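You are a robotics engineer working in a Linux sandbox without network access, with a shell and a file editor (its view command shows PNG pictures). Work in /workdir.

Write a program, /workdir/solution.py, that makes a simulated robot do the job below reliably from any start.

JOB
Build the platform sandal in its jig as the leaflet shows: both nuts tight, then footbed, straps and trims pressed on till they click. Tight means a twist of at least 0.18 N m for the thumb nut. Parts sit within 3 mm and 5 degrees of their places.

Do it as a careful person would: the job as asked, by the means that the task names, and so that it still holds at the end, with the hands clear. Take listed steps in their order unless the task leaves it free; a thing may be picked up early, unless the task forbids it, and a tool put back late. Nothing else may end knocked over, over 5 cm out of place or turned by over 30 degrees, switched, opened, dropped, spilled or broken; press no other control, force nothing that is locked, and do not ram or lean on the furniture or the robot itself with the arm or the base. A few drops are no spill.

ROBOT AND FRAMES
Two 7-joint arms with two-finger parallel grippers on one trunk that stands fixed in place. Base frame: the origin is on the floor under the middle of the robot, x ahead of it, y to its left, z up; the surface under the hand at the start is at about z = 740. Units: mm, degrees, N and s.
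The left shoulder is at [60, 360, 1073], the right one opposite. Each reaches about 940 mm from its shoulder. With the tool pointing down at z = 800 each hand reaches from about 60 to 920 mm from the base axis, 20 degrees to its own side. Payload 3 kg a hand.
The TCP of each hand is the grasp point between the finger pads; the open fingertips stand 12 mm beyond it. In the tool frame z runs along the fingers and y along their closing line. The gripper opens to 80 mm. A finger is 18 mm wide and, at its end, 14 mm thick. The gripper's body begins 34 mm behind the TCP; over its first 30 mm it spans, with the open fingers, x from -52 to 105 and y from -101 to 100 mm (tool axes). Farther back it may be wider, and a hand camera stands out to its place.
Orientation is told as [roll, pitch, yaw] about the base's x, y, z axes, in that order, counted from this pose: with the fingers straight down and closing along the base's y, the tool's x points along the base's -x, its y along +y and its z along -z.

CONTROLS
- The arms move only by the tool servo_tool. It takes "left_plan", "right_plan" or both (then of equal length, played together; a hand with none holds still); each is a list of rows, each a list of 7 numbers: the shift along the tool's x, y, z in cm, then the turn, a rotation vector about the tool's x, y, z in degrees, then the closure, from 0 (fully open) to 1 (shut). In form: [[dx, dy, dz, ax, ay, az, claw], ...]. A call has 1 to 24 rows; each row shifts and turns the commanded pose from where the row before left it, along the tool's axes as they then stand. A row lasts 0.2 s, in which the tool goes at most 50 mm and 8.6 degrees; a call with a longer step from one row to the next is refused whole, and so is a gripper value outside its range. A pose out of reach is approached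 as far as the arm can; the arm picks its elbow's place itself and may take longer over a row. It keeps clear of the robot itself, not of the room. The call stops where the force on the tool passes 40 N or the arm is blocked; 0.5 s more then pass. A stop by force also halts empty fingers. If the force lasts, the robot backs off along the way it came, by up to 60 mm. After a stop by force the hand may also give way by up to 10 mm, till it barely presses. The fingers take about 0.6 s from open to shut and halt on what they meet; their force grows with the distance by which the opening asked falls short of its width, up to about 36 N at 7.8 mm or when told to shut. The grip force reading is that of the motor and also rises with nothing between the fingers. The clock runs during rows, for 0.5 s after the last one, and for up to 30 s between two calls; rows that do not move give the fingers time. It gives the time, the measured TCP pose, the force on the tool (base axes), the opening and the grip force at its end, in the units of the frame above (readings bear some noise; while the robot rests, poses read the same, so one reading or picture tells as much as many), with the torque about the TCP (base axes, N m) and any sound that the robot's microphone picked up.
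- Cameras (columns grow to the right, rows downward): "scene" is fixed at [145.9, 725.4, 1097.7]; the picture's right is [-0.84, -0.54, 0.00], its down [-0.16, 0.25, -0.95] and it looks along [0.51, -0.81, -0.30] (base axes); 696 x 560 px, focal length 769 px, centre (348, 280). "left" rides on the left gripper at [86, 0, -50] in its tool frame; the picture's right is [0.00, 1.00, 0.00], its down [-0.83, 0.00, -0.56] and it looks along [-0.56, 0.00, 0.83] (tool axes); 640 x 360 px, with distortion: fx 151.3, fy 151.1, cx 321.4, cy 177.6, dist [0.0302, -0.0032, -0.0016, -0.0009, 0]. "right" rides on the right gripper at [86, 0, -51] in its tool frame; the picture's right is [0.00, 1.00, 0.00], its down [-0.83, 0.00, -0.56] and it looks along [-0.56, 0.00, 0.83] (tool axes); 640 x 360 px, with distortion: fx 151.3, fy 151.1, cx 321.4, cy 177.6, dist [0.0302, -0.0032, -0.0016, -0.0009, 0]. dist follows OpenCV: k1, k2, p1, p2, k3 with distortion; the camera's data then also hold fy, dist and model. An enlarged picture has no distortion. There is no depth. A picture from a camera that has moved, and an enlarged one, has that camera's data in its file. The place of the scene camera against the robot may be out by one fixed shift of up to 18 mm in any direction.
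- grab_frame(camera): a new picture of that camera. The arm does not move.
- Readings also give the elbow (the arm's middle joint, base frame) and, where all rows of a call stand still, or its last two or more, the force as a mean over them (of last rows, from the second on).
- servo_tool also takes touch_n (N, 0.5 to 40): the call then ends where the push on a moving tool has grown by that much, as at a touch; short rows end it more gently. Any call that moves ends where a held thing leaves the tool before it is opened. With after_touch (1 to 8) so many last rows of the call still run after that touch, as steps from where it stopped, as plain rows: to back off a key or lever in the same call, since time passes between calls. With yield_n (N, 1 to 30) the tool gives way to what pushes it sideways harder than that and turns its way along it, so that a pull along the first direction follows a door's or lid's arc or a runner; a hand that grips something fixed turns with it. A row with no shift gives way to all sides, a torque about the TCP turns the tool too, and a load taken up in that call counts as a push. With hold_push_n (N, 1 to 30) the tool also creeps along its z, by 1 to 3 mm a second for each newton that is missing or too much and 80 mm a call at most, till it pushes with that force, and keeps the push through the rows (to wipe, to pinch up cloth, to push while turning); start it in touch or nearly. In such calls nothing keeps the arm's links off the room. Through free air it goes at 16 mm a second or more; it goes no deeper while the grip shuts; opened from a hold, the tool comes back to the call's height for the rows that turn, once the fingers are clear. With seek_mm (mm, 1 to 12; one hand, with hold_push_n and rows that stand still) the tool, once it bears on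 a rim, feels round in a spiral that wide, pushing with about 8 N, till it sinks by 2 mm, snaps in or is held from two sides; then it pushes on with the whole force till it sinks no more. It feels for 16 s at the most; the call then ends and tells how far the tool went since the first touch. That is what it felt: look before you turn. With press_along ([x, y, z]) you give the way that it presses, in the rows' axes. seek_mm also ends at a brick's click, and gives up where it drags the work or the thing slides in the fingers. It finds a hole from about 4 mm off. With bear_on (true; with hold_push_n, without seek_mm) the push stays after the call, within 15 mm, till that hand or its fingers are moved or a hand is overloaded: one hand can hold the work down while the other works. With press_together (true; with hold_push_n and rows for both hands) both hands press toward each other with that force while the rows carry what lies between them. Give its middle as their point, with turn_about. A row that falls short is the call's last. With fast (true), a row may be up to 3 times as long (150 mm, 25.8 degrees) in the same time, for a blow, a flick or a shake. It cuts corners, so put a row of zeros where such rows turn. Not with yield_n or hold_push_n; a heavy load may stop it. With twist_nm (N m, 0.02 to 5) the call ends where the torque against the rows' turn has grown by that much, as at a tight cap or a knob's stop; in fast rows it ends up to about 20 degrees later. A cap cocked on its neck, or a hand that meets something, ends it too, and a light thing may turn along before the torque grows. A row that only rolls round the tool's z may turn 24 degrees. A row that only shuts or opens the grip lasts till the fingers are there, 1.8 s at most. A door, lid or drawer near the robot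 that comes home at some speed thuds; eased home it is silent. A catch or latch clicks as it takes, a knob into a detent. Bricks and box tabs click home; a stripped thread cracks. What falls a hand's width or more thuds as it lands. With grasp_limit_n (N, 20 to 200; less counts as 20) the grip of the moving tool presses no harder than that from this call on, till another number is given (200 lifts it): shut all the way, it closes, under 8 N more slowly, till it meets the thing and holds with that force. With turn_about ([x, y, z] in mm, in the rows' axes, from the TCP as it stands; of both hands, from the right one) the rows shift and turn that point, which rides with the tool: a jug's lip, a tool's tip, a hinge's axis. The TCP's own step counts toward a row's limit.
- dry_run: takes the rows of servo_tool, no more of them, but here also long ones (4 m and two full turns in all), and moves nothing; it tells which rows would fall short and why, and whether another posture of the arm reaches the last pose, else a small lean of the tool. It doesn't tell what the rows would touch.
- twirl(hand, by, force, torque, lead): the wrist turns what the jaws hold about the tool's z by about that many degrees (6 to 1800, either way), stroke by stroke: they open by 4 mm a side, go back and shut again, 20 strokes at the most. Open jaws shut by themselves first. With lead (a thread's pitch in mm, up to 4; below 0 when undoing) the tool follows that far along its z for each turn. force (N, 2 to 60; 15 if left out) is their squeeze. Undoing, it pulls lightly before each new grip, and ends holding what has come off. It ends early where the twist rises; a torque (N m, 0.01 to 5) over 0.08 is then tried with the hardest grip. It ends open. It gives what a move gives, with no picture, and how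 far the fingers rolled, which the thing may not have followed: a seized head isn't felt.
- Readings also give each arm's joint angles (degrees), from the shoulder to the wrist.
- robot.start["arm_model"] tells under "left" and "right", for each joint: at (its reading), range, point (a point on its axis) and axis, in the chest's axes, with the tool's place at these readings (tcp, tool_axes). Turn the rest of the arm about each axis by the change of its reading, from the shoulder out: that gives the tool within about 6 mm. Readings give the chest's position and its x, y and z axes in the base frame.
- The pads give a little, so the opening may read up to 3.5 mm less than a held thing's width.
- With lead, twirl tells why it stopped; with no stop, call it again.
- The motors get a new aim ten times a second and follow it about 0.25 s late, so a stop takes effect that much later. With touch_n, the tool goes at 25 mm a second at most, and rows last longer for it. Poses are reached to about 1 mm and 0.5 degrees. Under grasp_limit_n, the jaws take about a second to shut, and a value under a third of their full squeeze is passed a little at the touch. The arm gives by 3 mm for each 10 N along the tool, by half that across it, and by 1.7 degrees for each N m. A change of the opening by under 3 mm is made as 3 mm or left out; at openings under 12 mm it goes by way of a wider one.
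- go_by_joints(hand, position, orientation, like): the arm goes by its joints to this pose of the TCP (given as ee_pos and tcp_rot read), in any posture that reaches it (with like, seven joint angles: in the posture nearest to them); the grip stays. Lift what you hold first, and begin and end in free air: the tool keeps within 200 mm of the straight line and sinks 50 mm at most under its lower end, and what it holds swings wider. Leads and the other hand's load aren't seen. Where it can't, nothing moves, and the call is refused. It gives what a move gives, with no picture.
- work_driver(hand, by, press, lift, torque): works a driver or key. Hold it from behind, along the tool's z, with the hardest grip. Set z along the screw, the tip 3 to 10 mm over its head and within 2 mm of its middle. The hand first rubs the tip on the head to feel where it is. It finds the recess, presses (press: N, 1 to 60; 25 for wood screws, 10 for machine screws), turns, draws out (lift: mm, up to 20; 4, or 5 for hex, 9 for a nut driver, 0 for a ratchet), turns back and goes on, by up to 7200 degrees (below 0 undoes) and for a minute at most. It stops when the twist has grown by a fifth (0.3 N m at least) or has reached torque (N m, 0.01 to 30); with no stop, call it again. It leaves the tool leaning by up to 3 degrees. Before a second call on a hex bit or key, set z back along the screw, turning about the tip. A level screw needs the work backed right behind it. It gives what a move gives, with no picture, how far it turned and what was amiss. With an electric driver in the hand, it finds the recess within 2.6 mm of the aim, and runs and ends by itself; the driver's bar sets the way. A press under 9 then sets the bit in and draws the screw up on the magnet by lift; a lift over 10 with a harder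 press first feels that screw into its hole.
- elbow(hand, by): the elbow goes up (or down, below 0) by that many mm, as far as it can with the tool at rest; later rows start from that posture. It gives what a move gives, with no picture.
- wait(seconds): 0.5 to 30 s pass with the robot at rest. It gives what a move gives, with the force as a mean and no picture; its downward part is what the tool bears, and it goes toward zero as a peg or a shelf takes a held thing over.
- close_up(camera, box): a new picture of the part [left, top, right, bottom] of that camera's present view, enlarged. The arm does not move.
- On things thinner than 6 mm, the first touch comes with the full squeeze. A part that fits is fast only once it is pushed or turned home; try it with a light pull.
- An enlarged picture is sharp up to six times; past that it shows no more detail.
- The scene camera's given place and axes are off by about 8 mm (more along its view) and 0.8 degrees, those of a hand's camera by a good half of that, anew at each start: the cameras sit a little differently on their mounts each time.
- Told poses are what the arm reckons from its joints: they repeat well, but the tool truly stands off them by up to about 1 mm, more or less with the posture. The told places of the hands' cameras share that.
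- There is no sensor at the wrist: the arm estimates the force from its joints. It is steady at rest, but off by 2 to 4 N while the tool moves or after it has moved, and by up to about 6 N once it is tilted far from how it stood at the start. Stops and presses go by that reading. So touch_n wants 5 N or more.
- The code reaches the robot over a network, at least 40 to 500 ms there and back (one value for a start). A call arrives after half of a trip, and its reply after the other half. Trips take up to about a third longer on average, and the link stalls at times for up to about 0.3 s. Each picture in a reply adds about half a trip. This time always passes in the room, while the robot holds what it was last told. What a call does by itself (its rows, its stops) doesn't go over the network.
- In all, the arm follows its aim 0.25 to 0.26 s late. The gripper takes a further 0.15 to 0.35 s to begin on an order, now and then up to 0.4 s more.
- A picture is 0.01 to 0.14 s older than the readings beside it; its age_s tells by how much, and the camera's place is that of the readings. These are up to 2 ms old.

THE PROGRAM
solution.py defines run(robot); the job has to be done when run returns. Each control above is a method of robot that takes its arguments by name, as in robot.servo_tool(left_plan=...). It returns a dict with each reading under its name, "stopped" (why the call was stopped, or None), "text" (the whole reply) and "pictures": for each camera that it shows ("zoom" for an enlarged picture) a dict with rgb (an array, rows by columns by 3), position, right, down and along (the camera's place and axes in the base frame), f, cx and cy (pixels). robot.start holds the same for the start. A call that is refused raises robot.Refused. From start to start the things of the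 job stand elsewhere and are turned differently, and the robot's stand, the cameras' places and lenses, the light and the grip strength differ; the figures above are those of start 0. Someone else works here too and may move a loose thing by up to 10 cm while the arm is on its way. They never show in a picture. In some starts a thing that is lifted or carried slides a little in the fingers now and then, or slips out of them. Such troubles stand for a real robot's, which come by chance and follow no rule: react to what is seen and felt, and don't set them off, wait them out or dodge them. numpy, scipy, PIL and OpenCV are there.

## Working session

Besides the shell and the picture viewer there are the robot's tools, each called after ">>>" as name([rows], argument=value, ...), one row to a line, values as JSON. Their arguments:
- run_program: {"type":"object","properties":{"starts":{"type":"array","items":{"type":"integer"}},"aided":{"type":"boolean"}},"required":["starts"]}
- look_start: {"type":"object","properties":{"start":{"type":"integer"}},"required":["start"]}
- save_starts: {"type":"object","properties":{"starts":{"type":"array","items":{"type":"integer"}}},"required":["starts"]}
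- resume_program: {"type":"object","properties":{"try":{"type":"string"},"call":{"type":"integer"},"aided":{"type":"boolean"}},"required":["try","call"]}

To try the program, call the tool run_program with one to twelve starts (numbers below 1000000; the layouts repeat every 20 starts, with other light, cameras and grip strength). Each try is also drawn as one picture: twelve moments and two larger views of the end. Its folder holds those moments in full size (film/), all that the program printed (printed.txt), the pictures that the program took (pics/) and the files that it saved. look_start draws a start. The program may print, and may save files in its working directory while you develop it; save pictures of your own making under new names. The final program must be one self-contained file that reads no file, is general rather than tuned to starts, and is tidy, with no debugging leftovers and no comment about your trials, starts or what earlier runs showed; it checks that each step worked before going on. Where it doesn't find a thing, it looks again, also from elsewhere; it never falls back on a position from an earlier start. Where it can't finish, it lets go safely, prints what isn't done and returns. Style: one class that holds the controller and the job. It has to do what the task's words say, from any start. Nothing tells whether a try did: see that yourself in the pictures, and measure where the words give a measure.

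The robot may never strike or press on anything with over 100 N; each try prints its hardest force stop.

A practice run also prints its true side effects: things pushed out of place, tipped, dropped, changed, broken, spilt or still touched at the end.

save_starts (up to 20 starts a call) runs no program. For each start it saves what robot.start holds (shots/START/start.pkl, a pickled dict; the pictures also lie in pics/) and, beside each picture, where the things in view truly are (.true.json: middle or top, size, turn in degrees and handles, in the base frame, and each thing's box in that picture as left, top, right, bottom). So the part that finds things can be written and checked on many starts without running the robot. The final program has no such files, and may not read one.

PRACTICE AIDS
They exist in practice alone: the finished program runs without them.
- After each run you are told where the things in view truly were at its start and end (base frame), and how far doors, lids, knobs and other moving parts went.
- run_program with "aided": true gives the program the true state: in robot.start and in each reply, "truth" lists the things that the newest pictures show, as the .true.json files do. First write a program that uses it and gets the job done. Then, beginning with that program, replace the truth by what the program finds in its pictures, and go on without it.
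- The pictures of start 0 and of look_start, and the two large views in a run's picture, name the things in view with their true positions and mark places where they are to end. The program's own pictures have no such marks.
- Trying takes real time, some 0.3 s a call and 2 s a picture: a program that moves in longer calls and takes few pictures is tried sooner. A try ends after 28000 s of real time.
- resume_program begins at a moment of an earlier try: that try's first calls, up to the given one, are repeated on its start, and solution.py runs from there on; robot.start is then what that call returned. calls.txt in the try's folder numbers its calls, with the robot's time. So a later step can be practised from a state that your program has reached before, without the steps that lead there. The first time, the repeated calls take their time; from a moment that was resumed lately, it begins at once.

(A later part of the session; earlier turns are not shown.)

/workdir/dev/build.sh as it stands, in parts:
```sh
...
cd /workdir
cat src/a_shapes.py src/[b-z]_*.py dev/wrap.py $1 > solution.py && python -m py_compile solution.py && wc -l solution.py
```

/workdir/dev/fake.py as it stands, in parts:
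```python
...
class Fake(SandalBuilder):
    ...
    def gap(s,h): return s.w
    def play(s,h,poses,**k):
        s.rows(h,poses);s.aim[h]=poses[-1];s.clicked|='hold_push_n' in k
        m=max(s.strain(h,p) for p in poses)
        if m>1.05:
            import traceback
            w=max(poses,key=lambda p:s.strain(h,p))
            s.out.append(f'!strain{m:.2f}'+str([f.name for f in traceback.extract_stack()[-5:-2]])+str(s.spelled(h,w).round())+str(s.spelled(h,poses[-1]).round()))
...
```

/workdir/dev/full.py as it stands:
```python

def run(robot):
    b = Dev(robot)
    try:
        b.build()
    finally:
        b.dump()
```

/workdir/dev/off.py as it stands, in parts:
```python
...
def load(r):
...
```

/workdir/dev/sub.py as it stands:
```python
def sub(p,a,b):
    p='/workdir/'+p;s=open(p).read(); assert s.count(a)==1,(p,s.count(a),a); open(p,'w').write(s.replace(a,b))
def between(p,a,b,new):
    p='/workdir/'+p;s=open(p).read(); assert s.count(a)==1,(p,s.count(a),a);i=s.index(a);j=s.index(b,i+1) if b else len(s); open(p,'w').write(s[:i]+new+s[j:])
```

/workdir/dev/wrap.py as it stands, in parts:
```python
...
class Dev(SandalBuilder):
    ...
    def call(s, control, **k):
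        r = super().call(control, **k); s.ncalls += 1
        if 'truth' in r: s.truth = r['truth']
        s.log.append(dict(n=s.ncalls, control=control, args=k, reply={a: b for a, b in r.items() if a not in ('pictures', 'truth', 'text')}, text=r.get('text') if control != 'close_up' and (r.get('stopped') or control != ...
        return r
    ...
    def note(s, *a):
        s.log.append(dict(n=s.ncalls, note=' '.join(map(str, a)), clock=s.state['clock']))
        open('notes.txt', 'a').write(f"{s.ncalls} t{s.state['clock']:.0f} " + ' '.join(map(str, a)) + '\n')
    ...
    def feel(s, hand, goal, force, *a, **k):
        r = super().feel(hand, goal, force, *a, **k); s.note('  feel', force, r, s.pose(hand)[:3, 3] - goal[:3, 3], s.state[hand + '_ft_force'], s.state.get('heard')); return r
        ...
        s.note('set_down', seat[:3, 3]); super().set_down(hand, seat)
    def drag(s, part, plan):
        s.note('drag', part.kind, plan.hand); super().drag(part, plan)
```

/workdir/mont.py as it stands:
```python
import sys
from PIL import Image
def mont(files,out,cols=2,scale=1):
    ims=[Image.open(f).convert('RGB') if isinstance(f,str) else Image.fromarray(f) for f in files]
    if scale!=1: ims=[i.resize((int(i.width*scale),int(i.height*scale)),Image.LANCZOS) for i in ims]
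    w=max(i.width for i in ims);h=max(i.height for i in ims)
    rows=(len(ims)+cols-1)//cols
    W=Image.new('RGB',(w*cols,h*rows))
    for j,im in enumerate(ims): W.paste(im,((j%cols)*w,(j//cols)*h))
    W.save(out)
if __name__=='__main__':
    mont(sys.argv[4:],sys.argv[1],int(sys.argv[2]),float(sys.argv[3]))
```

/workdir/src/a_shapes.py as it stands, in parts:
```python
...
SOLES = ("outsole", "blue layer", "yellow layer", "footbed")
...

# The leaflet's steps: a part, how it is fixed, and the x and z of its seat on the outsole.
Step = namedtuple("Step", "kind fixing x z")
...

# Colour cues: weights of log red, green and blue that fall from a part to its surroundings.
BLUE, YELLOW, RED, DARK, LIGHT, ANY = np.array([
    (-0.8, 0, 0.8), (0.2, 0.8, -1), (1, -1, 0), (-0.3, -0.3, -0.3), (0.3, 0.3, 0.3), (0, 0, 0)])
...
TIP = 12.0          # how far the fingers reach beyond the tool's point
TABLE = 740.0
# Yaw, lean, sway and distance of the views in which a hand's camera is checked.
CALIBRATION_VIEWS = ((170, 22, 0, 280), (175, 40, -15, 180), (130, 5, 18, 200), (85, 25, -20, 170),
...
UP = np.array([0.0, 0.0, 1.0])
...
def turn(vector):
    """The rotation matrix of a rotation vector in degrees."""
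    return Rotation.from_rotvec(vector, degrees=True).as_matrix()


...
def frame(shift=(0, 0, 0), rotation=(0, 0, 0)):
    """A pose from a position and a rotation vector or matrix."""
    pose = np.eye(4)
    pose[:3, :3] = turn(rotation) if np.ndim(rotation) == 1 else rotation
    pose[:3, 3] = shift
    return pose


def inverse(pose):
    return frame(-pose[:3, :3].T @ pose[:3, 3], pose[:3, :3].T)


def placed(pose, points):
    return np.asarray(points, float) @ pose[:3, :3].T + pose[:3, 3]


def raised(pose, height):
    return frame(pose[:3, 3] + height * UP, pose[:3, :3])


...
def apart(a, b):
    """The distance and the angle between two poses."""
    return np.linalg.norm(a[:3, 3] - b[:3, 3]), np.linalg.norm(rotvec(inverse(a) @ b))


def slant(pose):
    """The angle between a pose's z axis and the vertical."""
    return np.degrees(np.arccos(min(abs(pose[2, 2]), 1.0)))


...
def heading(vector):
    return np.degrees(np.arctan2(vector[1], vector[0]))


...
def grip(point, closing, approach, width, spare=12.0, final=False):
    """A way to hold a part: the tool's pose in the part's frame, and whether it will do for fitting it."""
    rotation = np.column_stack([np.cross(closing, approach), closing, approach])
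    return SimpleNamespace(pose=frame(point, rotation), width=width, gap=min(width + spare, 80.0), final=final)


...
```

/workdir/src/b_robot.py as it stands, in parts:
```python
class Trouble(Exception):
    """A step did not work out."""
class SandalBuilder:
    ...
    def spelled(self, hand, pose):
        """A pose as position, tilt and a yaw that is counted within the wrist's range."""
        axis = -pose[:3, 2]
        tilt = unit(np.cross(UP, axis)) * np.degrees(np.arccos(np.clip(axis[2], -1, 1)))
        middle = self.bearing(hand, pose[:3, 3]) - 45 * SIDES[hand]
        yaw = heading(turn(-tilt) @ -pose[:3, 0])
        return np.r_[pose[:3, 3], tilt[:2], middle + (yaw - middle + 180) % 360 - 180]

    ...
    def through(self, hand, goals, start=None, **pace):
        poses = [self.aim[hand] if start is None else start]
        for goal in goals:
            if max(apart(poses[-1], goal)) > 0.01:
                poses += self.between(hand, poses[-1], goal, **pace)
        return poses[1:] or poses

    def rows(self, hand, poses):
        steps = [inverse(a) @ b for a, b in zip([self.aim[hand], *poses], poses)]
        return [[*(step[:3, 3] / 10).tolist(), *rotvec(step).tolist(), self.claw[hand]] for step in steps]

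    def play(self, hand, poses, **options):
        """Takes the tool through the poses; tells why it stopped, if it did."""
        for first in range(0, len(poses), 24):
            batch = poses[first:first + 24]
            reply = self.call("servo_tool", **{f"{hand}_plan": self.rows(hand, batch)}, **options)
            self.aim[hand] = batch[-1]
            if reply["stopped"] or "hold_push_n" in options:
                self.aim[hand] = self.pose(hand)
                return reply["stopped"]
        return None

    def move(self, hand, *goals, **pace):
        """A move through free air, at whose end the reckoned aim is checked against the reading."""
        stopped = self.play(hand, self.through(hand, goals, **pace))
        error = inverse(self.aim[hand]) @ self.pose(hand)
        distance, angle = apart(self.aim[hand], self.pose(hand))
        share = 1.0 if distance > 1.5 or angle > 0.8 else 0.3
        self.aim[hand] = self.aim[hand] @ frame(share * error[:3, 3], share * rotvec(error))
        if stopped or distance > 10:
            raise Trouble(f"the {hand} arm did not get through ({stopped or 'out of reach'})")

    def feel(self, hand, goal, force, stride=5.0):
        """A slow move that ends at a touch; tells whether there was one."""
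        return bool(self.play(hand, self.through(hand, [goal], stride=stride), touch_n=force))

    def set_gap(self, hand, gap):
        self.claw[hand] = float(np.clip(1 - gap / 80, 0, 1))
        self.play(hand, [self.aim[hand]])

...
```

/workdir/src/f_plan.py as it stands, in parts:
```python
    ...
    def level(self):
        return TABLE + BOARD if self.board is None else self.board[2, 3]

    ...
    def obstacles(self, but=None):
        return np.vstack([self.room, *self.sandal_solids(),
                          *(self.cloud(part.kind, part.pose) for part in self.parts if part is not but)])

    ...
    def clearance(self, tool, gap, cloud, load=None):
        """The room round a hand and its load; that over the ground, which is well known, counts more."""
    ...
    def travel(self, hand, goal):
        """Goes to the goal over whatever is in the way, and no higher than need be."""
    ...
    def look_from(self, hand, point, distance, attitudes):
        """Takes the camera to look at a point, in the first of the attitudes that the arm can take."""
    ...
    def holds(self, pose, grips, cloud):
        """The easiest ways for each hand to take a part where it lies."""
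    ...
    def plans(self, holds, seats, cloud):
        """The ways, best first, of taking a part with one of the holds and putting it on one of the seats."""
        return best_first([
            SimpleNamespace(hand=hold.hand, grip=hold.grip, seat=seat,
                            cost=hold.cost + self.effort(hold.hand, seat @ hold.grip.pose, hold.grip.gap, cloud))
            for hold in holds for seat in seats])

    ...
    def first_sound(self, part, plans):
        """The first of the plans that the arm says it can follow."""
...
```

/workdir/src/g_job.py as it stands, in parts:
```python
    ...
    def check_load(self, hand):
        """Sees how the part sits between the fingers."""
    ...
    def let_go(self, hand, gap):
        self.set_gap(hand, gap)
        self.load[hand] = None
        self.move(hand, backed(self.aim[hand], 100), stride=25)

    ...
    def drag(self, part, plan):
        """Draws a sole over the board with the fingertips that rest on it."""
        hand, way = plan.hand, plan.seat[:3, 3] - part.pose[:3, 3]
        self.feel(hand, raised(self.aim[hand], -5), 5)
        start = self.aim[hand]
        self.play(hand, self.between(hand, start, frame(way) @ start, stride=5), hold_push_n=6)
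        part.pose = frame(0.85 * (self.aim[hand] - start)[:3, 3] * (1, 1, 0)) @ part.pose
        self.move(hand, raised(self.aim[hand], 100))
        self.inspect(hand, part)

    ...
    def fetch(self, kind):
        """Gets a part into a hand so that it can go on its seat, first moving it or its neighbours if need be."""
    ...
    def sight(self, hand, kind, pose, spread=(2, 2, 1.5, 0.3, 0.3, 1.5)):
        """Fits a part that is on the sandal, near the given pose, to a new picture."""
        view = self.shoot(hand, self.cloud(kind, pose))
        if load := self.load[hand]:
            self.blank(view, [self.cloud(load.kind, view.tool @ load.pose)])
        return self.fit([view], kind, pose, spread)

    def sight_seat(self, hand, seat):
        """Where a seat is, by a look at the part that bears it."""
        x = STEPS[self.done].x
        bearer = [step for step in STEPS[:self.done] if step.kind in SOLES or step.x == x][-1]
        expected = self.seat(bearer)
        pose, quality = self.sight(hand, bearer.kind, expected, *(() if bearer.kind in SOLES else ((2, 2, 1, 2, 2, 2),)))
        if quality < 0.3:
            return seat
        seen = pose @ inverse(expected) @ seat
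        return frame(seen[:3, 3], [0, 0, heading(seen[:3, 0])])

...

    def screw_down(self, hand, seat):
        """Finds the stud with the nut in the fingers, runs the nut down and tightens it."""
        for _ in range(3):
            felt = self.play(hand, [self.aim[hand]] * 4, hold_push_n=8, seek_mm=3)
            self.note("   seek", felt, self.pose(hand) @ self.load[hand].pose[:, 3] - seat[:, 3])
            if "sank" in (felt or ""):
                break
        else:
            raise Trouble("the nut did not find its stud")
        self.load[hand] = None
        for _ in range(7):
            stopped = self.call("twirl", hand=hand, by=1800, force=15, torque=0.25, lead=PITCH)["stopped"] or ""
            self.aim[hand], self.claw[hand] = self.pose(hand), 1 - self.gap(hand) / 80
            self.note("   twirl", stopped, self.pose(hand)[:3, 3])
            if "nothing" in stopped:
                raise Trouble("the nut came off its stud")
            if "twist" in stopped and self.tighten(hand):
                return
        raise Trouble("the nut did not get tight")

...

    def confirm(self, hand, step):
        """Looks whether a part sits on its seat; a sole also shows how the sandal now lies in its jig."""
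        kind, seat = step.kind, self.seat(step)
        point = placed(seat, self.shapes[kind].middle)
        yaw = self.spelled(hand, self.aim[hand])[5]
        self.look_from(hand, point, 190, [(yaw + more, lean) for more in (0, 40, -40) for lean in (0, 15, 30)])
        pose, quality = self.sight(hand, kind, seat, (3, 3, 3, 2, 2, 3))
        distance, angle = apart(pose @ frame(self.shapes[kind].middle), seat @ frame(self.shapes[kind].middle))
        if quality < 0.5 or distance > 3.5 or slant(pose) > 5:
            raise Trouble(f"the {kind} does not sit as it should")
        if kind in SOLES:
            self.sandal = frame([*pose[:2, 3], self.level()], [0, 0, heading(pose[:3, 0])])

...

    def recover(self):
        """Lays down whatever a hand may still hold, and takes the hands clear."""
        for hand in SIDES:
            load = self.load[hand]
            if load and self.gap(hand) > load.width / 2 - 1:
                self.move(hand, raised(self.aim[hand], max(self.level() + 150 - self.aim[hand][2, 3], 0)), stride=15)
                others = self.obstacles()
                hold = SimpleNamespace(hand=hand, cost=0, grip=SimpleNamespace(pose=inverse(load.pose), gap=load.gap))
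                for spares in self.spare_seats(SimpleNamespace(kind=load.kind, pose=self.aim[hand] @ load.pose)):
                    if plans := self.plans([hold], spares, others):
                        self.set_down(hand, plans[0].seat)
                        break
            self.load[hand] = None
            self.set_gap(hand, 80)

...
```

```bash
cd /workdir/dev && python - <<'E'
from off import *
log,V=load('019_start0')
for e in log:
    if e.get('control')=='servo_tool' and 375<=e['n']<=382: r=e['reply'];print(e['n'],r['clock'],r['right_ee_pos'],r['right_tcp_rot'],r['right_ft_force'],r['right_ft_torque'],r['right_grip_width'],{k:v for k,v in r.items() if not k.startswith(('left','right','chest','clock')) and v})
for v in V:
    if 360<v.n<392: print(v.n,[(t['name'][-5:],t['centre'],t['yaw'],t.get('tilt'),t['foot_top_z']) for t in v.truth if t['centre'][2]>815 and 'leaf' not in t['name'] and 'nut' not in t['name']])
E
cd ..; grep -h -i -A9 "press\|snap" runs/00[89]_start10/printed.txt runs/010_start10/printed.txt | cut -c1-200 | head -24
```

```text
375 846.5 [580.3, -47.8, 847.1] [-0.5, 0.4, 90.1] [2.6, 0.1, -0.3] [-0.06, 0.33, 0.03] 55.5 {}
376 848.5 [580.6, -47.9, 835.2] [0.0, 0.5, 90.1] [2.3, -0.5, 0.2] [0.0, 0.35, -0.09] 55.5 {'stopped': "stopped in row 5 (right hand): the force on the tool changed by as much as was asked; the commanded pose now lies on the row's line, as far along as the tool got", 'stopped in row 5 (right hand)': "the force on the tool changed by as much as was asked; the commanded pose now lies on the row's line, as far along as the tool got"}
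377 850.9 [580.9, -47.8, 835.0] [0.0, 0.5, 90.0] [-1.6, -3.0, 11.1] [-0.09, 0.47, -0.12] 55.5 {}
378 853.3 [581.1, -47.6, 834.5] [-0.2, 0.6, 89.9] [-3.8, -4.1, 19.0] [-0.26, 0.66, -0.36] 55.5 {}
379 855.7 [580.9, -47.7, 832.5] [-0.4, 0.4, 90.1] [-4.9, -5.2, 28.7] [-0.03, 0.58, -0.17] 55.5 {}
380 858.0 [580.5, -48.0, 832.2] [-0.3, 0.4, 90.1] [2.5, -0.2, 1.1] [-0.11, 0.34, 0.0] 73.3 {'heard': 'snap'}
381 859.6 [579.5, -47.5, 918.0] [-0.3, 0.4, 90.1] [2.6, 0.3, 0.0] [-0.1, 0.24, 0.04] 73.3 {}
382 860.8 [579.3, -47.2, 918.5] [-0.3, 0.4, 90.1] [2.3, 0.2, -0.1] [-0.06, 0.21, 0.09] 73.3 {}
362 []
364 [('otbed', [580.0, -79.0, 851.0], -89.0, 0, [842.0, 859.0])]
369 [('otbed', [580.0, -79.0, 851.0], -90.0, 0, [842.0, 860.0])]
374 [('otbed', [580.0, -78.0, 850.0], -90.0, 1, [842.0, 859.0])]
388 [('otbed', [580.0, -80.0, 827.0], -90.0, 0, [819.0, 835.0])]
391 [('otbed', [580.0, -80.0, 827.0], -90.0, 0, [819.0, 835.0])]
press t 487.7 p [580.7, -0.0, 833.9] r [0.0, 0.3, 89.9] F [-2.7, -0.7, 8.8] T [-0.02, -0.01, -0.04] w 55.5 32.0 stop  []
   TRUE sandal footbed [([580.0, -30.0, 828.0], -91.0, 0)]
press t 490.2 p [580.8, -0.0, 833.7] r [-0.1, 0.4, 89.8] F [-3.8, -0.2, 17.2] T [-0.12, 0.1, -0.1] w 55.5 32.3 stop  []
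   TRUE sandal footbed [([580.0, -30.0, 828.0], -91.0, 0)]
press t 492.8 p [580.2, 0.0, 832.9] r [-0.1, 0.2, 89.8] F [-9.3, -4.8, 25.7] T [0.21, 0.17, -0.12] w 55.5 31.7 stop  [('heard', 'snap')]
   TRUE sandal footbed [([580.0, -30.0, 827.0], -91.0, 0)]
   TRUE sandal footbed [([580.0, -31.0, 827.0], -91.0, 0)]
   TRUE toe strap [([763.0, 28.0, 778.0], 0.0, 0)]
grip strap t 505.4 p [763.0, 28.7, 777.0] r [0.2, -14.9, 0.2] F [-0.6, 2.5, -0.7] T [-0.19, -0.05, 0.04] w 69.0 31.7 stop  []
touch t 515.1 p [579.6, -90.7, 853.6] r [-0.1, -15.1, 89.7] F [-0.6, 1.2, 0.4] T [-0.12, -0.08, 0.25] w 69.0 32.2 stop stopped in row 13 (right hand): the force on the tool changed by as much as []
   TRUE toe strap [([579.0, -91.0, 855.0], 89.0, 1)]
press t 517.9 p [579.7, -90.5, 853.3] r [-0.1, -15.1, 89.7] F [-2.5, 0.5, 7.1] T [-0.15, -0.01, 0.27] w 69.0 31.9 stop  []
   TRUE toe strap [([580.0, -90.0, 855.0], 89.0, 1)]
press t 520.4 p [579.8, -90.4, 853.2] r [-0.2, -15.1, 89.8] F [-4.6, -0.4, 13.7] T [-0.16, 0.03, 0.28] w 69.0 31.6 stop  []
   TRUE toe strap [([580.0, -90.0, 855.0], 89.0, 1)]
press t 523.0 p [579.6, -90.4, 852.3] r [0.3, -15.1, 89.7] F [-8.8, -3.4, 21.8] T [-0.12, 0.36, 0.34] w 69.0 32.0 stop  [('heard', 'snap')]
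   TRUE toe strap [([579.0, -90.0, 854.0], 89.0, 0)]
   TRUE toe strap [([579.0, -90.0, 854.0], 89.0, 0)]
   TRUE daisy trim [([690.0, -2.0, 758.0], 90.0, 0)]
grip daisy t 534.2 p [689.8, -1.8, 765.9] r [0.0, 0.0, -179.9] F [-1.2, 1.2, 0.7] T [-0.09, 0.09, 0.15] w 36.8 32.2 stop  []
touch t 543.0 p [579.0, -90.0, 894.5] r [0.0, 0.0, 89.9] F [-0.1, 1.1, 1.3] T [0.11, 0.02, 0.18] w 36.8 32.3 stop stopped in row 10 (right hand): the force on the tool changed by as much as []
   TRUE daisy trim [([579.0, -90.0, 887.0], 0.0, 0)]
press t 545.5 p [579.1, -89.9, 894.2] r [-0.2, 0.0, 89.9] F [0.6, 1.2, 7.0] T [0.07, 0.11, 0.15] w 36.8 32.6 stop  []
   TRUE daisy trim [([579.0, -90.0, 887.0], 0.0, 1)]
```

```bash
cd /workdir/dev && python - <<'E'
from sub import *
between('src/a_shapes.py',"# The leaflet's steps",'\n# Colour cues','''# The leaflet's steps: a part, how it is fixed, the x and z of its seat on the outsole, and how far
# above the seat it meets what guides it there.
Step = namedtuple("Step", "kind fixing x z rise")
STEPS = [*(Step(f"{colour} layer", "stack", 0, 8 + 12 * index, 70 - 12 * index)
           for index, colour in enumerate(("blue", "yellow", "blue", "yellow", "blue"))),
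         Step("nut", "screw", 22, 68, 10), Step("nut", "screw", -82, 68, 10), Step("footbed", "click", 0, 69, 9),
         Step("toe strap", "click", 60, 75.5, 9), Step("instep strap", "click", -30, 75.5, 9),
         Step("daisy", "click", 60, 127.5, 6), Step("button", "click", -30, 153.5, 6)]
''')
between('src/b_robot.py','    def play(','    def move(','''    def play(self, hand, poses, **options):
        """Takes the tool through the poses; tells why it stopped, if it did."""
        for first in range(0, len(poses), 24):
            batch = poses[first:first + 24]
            stopped = self.call("servo_tool", **{f"{hand}_plan": self.rows(hand, batch)}, **options)["stopped"]
            self.aim[hand] = batch[-1]
            if stopped:
                self.aim[hand] = self.pose(hand)
                return stopped
        return None

    def push(self, hand, poses, force, **options):
        """Goes through the poses while pressing straight down; afterwards the aim lies under the tool."""
        stopped = self.play(hand, poses, hold_push_n=force, press_along=(-self.aim[hand][2, :3]).tolist(), **options)
        if not stopped:
            give = GIVE * (1 + self.aim[hand][2, 2] ** 2) / 2 * self.state[f"{hand}_ft_force"][2]
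            self.aim[hand] = raised(self.aim[hand], self.pose(hand)[2, 3] - give - self.aim[hand][2, 3])
        return stopped

    def ease(self, hand):
        """Stops pressing."""
        self.play(hand, self.through(hand, [raised(self.aim[hand], self.pose(hand)[2, 3] - self.aim[hand][2, 3])]))

    def seek(self, hand):
        """Feels round for the place at which the held part sinks in; tells whether it found one."""
        return "sank" in (self.push(hand, [self.aim[hand]] * 4, 8, seek_mm=3) or "")

''')
sub('src/a_shapes.py','TABLE = 740.0\n','GIVE = 0.3          # mm by which the arm gives along the tool for each newton\nTABLE = 740.0\n')
sub('src/g_job.py','''        self.play(hand, self.between(hand, start, frame(way) @ start, stride=5), hold_push_n=6)
''','''        self.push(hand, self.between(hand, start, frame(way) @ start, stride=5), 6)
''')
between('src/g_job.py','    def sight_seat(','    def screw_down(','''    def sight_seat(self, hand, step, seat):
        """Where a seat is, by a look at the part that bears it."""
        bearer = [other for other in STEPS[:self.done] if other.kind in SOLES or other.x == step.x][-1]
        expected = self.seat(bearer)
        pose, quality = self.sight(hand, bearer.kind, expected, *(() if bearer.kind in SOLES else ((2, 2, 1, 2, 2, 2),)))
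        if quality < 0.4:
            return seat
        seen = pose @ inverse(expected) @ seat
        return frame(seen[:3, 3], [0, 0, heading(seen[:3, 0])])

    def lower(self, hand, step, seat):
        """Lowers the held part onto what guides it to its seat, and on till it bears."""
        load = self.load[hand]
        for _ in range(4):
            if step.kind not in SOLES:
                self.travel(hand, raised(seat @ inverse(load.pose), 100))
                seat = self.sight_seat(hand, step, seat)
            self.travel(hand, raised(seat @ inverse(load.pose), step.rise + 15))
            self.check_load(hand)
            goal = seat @ inverse(load.pose)
            if self.clearance(goal, load.width + 4, self.obstacles()) < 0.5:
                raise Trouble(f"the {step.kind} has slid too far in the fingers")
            self.move(hand, raised(goal, step.rise + 10), raised(goal, step.rise + 4), stride=6)
            self.feel(hand, raised(goal, max(step.rise - 12, -2)), 6, stride=4)
            entered = self.clicked or self.pose(hand)[2, 3] - goal[2, 3] < step.rise - 3.5 or self.seek(hand)
            self.note("   lower", entered, self.pose(hand)[:3, 3] - goal[:3, 3], (self.state["stopped"] or "")[30:90])
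            if entered and step.fixing == "stack":
                self.feel(hand, raised(self.aim[hand], goal[2, 3] - 2 - self.aim[hand][2, 3]), 20, stride=4)
                entered = self.pose(hand)[2, 3] - goal[2, 3] < 2.5
            if entered or self.clicked:
                return
            self.move(hand, raised(goal, step.rise + 15), stride=15)
        raise Trouble(f"the {step.kind} would not go onto its seat")

    def press(self, hand):
        """Presses down, harder and harder, till there is a click or the fingers slide."""
        start = self.pose(hand)[2, 3]
        for force in (12, 20, 26, 30, 30):
            if not self.clicked and self.pose(hand)[2, 3] > start - 8:
                self.push(hand, [self.aim[hand]] * 8, force)
                self.note("   press", force, self.pose(hand)[2, 3] - start, self.state[f"{hand}_ft_force"], self.state.get("heard"))
        if not self.clicked and self.pose(hand)[2, 3] > start - 8:
            self.play(hand, [raised(self.aim[hand], -1), *[raised(self.aim[hand], -2)] * 8])
        self.ease(hand)

    def press_on(self, step):
        """Presses on top of a part on the sandal with shut fingers."""
        top = (-30 if step.kind in SOLES else 0, 0, self.shapes[step.kind].box[1, 2] + TIP + 4)
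        grips = [grip(top, turn([0, 0, yaw])[0], -UP, 0) for yaw in range(0, 360, 30)]
        seat, cloud = self.seat(step), self.obstacles()
        plan = self.first_sound(SimpleNamespace(pose=seat), self.plans(self.holds(seat, grips, cloud), [seat], cloud))
        if not plan:
            raise Trouble(f"no hand can press on the {step.kind}")
        hand, tool = plan.hand, seat @ plan.grip.pose
        self.claw[hand] = 1.0
        self.travel(hand, raised(tool, 60))
        self.feel(hand, raised(tool, -8), 6)
        self.press(hand)
        self.move(hand, raised(tool, 100))
        return hand

''')
between('src/g_job.py','    def screw_down(','        self.load[hand] = None\n        for _ in range(7)','''    def screw_down(self, hand):
        """Runs the nut between the fingers down its stud and tightens it."""
''')
between('src/g_job.py','    def confirm(','    def recover(','''    def sits(self, hand, step):
        """Looks whether a part is on its seat, and how the sandal now lies in its jig."""
        middle = frame(self.shapes[step.kind].middle)
        yaw = self.spelled(hand, self.aim[hand])[5]
        self.look_from(hand, placed(self.seat(step), middle[:3, 3]), 190,
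                       [(yaw + more, lean) for more in (0, 40, -40, 80, -80) for lean in (0, 15, 30)])
        sole = [other for other in STEPS[:self.done + 1] if other.kind in SOLES][-1]
        pose, quality = self.sight(hand, sole.kind, self.seat(sole), (3, 3, 3, 2, 2, 3))
        if quality > 0.5 and apart(pose, self.seat(sole))[0] < 5 and slant(pose) < 3:
            self.sandal = frame([*pose[:2, 3], self.level()], [0, 0, heading(pose[:3, 0])])
        if sole is not step:
            pose, quality = self.sight(hand, step.kind, self.seat(step), (3, 3, 3, 2, 2, 8))
        return quality > 0.5 and apart(pose @ middle, self.seat(step) @ middle)[0] < 3.5 and slant(pose) < 5

    def carry_out(self, step):
        plan = self.fetch(step.kind)
        hand = plan.hand
        self.clicked = False
        self.lower(hand, step, plan.seat)
        if step.fixing == "screw":
            self.screw_down(hand)
        elif step.fixing == "click":
            self.press(hand)
        self.let_go(hand, plan.grip.gap)
        self.finish(hand, step)

    def finish(self, hand, step):
        """Checks a part that has been put on, and presses it home if it has not clicked yet."""
        if not self.sits(hand, step):
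            raise Trouble(f"the {step.kind} does not sit as it should")
        if step.fixing == "click" and not self.clicked:
            hand = self.press_on(step)
            if not (self.clicked and self.sits(hand, step)):
                raise Trouble(f"the {step.kind} did not click home")
        self.done += 1

''')
sub('dev/fake.py',"s.clicked|='hold_push_n' in k","s.clicked|='hold_push_n' in k")
sub('dev/wrap.py',"    def drag(s, part, plan):","    def press_on(s, step):\n        s.note('PRESS_ON'); return super().press_on(step)\n    def drag(s, part, plan):")
E
python fake.py 0; bash build.sh dev/full.py
```

```text
0 18s r:blu r:yel l:blu r:but/15 > l:yel l:blu r:nut l:nut drag/0 r:foo l:toeW/20(17) > r:toe/45 r:insW/20(11) > l:ins/40 r:dai r:but
1373 solution.py
```

>>> run_program(starts=[0,10,2], aided=true)

```text
start 0: the program ran to its end; ended at 829 s after 449 calls; force stops 0; side effects: none; picture: runs/020_start0/film.png
truly, at the start (base frame, mm): platform layer middle [655.0, 210.0, 756.0], turned 0.0 degrees; platform layer middle [655.0, -260.0, 756.0], turned 0.0 degrees; platform layer middle [655.0, -370.0, 756.0], turned 0.0 degrees; platform layer middle [655.0, 100.0, 756.0], turned 0.0 degrees; platform layer middle [655.0, 320.0, 756.0], turned 0.0 degrees; thumb nut middle [690.0, 10.0, 755.0], turned 90.0 degrees; thumb nut middle [690.0, -170.0, 755.0], turned 90.0 degrees; sandal footbed middle [655.0, -480.0, 758.0], turned 0.0 degrees; toe strap middle [796.0, -20.0, 763.0], turned -24.0 degrees; instep strap middle [773.0, -100.0, 763.0], turned -179.0 degrees; daisy trim middle [690.0, -52.0, 758.0], turned 90.0 degrees; strap button middle [646.0, -154.0, 757.0], turned 84.0 degrees; sandal outsole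 middle [580.0, -80.0, 789.0], turned -90.0 degrees; sandal project board middle [655.0, -80.0, 748.0], turned -90.0 degrees; napkin middle [640.0, 511.0, 756.0], its own corners [[776.0, 510.0, 741.0], [677.0, 470.0, 742.0], [550.0, 572.0, 741.0], [656.0, 633.0, 741.0]], 31% lying open
truly, at the end (base frame, mm): platform layer middle [581.0, -81.0, 788.0], turned -90.0 degrees; platform layer middle [581.0, -80.0, 776.0], turned -90.0 degrees; platform layer middle [580.0, -80.0, 764.0], turned -90.0 degrees; platform layer middle [581.0, -79.0, 800.0], turned -91.0 degrees; platform layer middle [581.0, -79.0, 812.0], turned -91.0 degrees; thumb nut middle [581.0, 2.0, 830.0], turned 22.0 degrees; thumb nut middle [580.0, -102.0, 823.0], turned -32.0 degrees; sandal footbed middle [655.0, -480.0, 758.0], turned 0.0 degrees; toe strap middle [746.0, 135.0, 763.0], turned -166.0 degrees; instep strap middle [744.0, -296.0, 763.0], turned 126.0 degrees; daisy trim middle [654.0, 134.0, 758.0], turned 150.0 degrees; strap button middle [655.0, -297.0, 757.0], turned -7.0 degrees; napkin middle [640.0, 511.0, 756.0], its own corners [[776.0, 510.0, 741.0], [677.0, 470.0, 742.0], [550.0, 572.0, 741.0], [656.0, 633.0, 741.0]], 31% lying open; blue t-shirt middle [680.0, -695.0, 776.0], its own corners (two of the hem, then the upper outer ends) [[675.0, -616.0, 745.0], [683.0, -688.0, 745.0], [581.0, -744.0, 745.0], [756.0, -640.0, 745.0]], the middle of its top edge [657.0, -779.0, 749.0], 20% lying open; laundry tub middle [670.0, -692.0, 785.0], turned 0.0 degrees; sandal outsole middle [580.0, -80.0, 789.0], turned -91.0 degrees
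the nut has slid too far in the fingers
the nut has slid too far in the fingers
the nut is not where it was
calls 449 clock 829.2 real 1059 cpu 60

start 10: the program ran to its end; ended at 977 s after 491 calls; force stops 0; side effects: none; picture: runs/020_start10/film.png
truly, at the start (base frame, mm): platform layer middle [655.0, 260.0, 756.0], turned 0.0 degrees; platform layer middle [655.0, -210.0, 756.0], turned 0.0 degrees; platform layer middle [655.0, -320.0, 756.0], turned 0.0 degrees; platform layer middle [655.0, 150.0, 756.0], turned 0.0 degrees; platform layer middle [655.0, 370.0, 756.0], turned 0.0 degrees; thumb nut middle [697.0, 66.0, 755.0], turned 99.0 degrees; thumb nut middle [676.0, -117.0, 755.0], turned 0.0 degrees; sandal footbed middle [655.0, -430.0, 758.0], turned 0.0 degrees; toe strap middle [763.0, 28.0, 778.0], turned 0.0 degrees; instep strap middle [782.0, -74.0, 763.0], turned -7.0 degrees; daisy trim middle [690.0, -2.0, 758.0], turned 90.0 degrees; strap button middle [690.0, -58.0, 757.0], turned 90.0 degrees; napkin middle [640.0, 561.0, 756.0], its own corners [[776.0, 560.0, 741.0], [677.0, 520.0, 742.0], [550.0, 622.0, 741.0], [656.0, 683.0, 741.0]], 31% lying open; sandal outsole middle [580.0, -30.0, 789.0], turned -90.0 degrees; sandal project board middle [655.0, -30.0, 748.0], turned -90.0 degrees
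truly, at the end (base frame, mm): platform layer middle [580.0, -31.0, 764.0], turned -91.0 degrees; platform layer middle [580.0, -29.0, 800.0], turned -91.0 degrees; platform layer middle [581.0, -30.0, 788.0], turned -90.0 degrees; platform layer middle [580.0, -31.0, 776.0], turned -91.0 degrees; platform layer middle [580.0, -29.0, 812.0], turned -91.0 degrees; thumb nut middle [580.0, -52.0, 823.0], turned -29.0 degrees; thumb nut middle [581.0, 52.0, 823.0], turned 161.0 degrees; sandal footbed middle [580.0, -30.0, 827.0], turned -91.0 degrees; toe strap middle [579.0, -90.0, 854.0], turned -92.0 degrees; instep strap middle [782.0, -74.0, 763.0], turned -14.0 degrees; daisy trim middle [690.0, -2.0, 758.0], turned 90.0 degrees; strap button middle [690.0, -58.0, 757.0], turned 90.0 degrees; napkin middle [640.0, 561.0, 756.0], its own corners [[776.0, 560.0, 741.0], [677.0, 520.0, 742.0], [550.0, 622.0, 741.0], [656.0, 683.0, 741.0]], 31% lying open; blue t-shirt middle [680.0, -645.0, 776.0], its own corners (two of the hem, then the upper outer ends) [[675.0, -566.0, 745.0], [683.0, -638.0, 745.0], [581.0, -694.0, 745.0], [756.0, -590.0, 745.0]], the middle of its top edge [657.0, -729.0, 749.0], 20% lying open; laundry tub middle [670.0, -642.0, 785.0], turned 0.0 degrees
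the nut has slid too far in the fingers
the fingers met something on their way to the instep strap
the fingers met something on their way to the instep strap
calls 491 clock 977.2 real 1357 cpu 34

start 2: the program ran to its end; ended at 1025 s after 475 calls; force stops 0; side effects: none; picture: runs/020_start2/film.png
truly, at the start (base frame, mm): platform layer middle [755.0, 160.0, 756.0], turned 0.0 degrees; platform layer middle [755.0, -310.0, 756.0], turned 0.0 degrees; platform layer middle [755.0, -420.0, 756.0], turned 0.0 degrees; platform layer middle [755.0, 50.0, 756.0], turned 0.0 degrees; platform layer middle [755.0, 270.0, 756.0], turned 0.0 degrees; thumb nut middle [790.0, -40.0, 755.0], turned 90.0 degrees; thumb nut middle [783.0, -230.0, 755.0], turned -93.0 degrees; sandal footbed middle [796.0, -529.0, 758.0], turned 174.0 degrees; toe strap middle [854.0, -155.0, 763.0], turned 146.0 degrees; instep strap middle [879.0, -205.0, 763.0], turned -29.0 degrees; daisy trim middle [790.0, -102.0, 758.0], turned 90.0 degrees; strap button middle [796.0, -188.0, 757.0], turned 176.0 degrees; sandal outsole middle [680.0, -130.0, 789.0], turned -90.0 degrees
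truly, at the end (base frame, mm): platform layer middle [681.0, -130.0, 788.0], turned -91.0 degrees; platform layer middle [680.0, -130.0, 776.0], turned -91.0 degrees; platform layer middle [680.0, -130.0, 764.0], turned -91.0 degrees; platform layer middle [681.0, -130.0, 800.0], turned -91.0 degrees; platform layer middle [681.0, -129.0, 812.0], turned -91.0 degrees; thumb nut middle [681.0, -47.0, 823.0], turned -23.0 degrees; thumb nut middle [680.0, -151.0, 823.0], turned 163.0 degrees; sandal footbed middle [680.0, -129.0, 827.0], turned -90.0 degrees; toe strap middle [680.0, -189.0, 854.0], turned -91.0 degrees; instep strap middle [680.0, -99.0, 867.0], turned 89.0 degrees; daisy trim middle [680.0, -189.0, 886.0], turned -91.0 degrees; strap button middle [680.0, -99.0, 911.0], turned 103.0 degrees; napkin middle [740.0, 461.0, 756.0], its own corners [[876.0, 460.0, 741.0], [777.0, 420.0, 742.0], [650.0, 522.0, 741.0], [756.0, 583.0, 741.0]], 31% lying open; sandal outsole middle [680.0, -129.0, 789.0], turned -91.0 degrees
calls 475 clock 1025.2 real 1622 cpu 28
```

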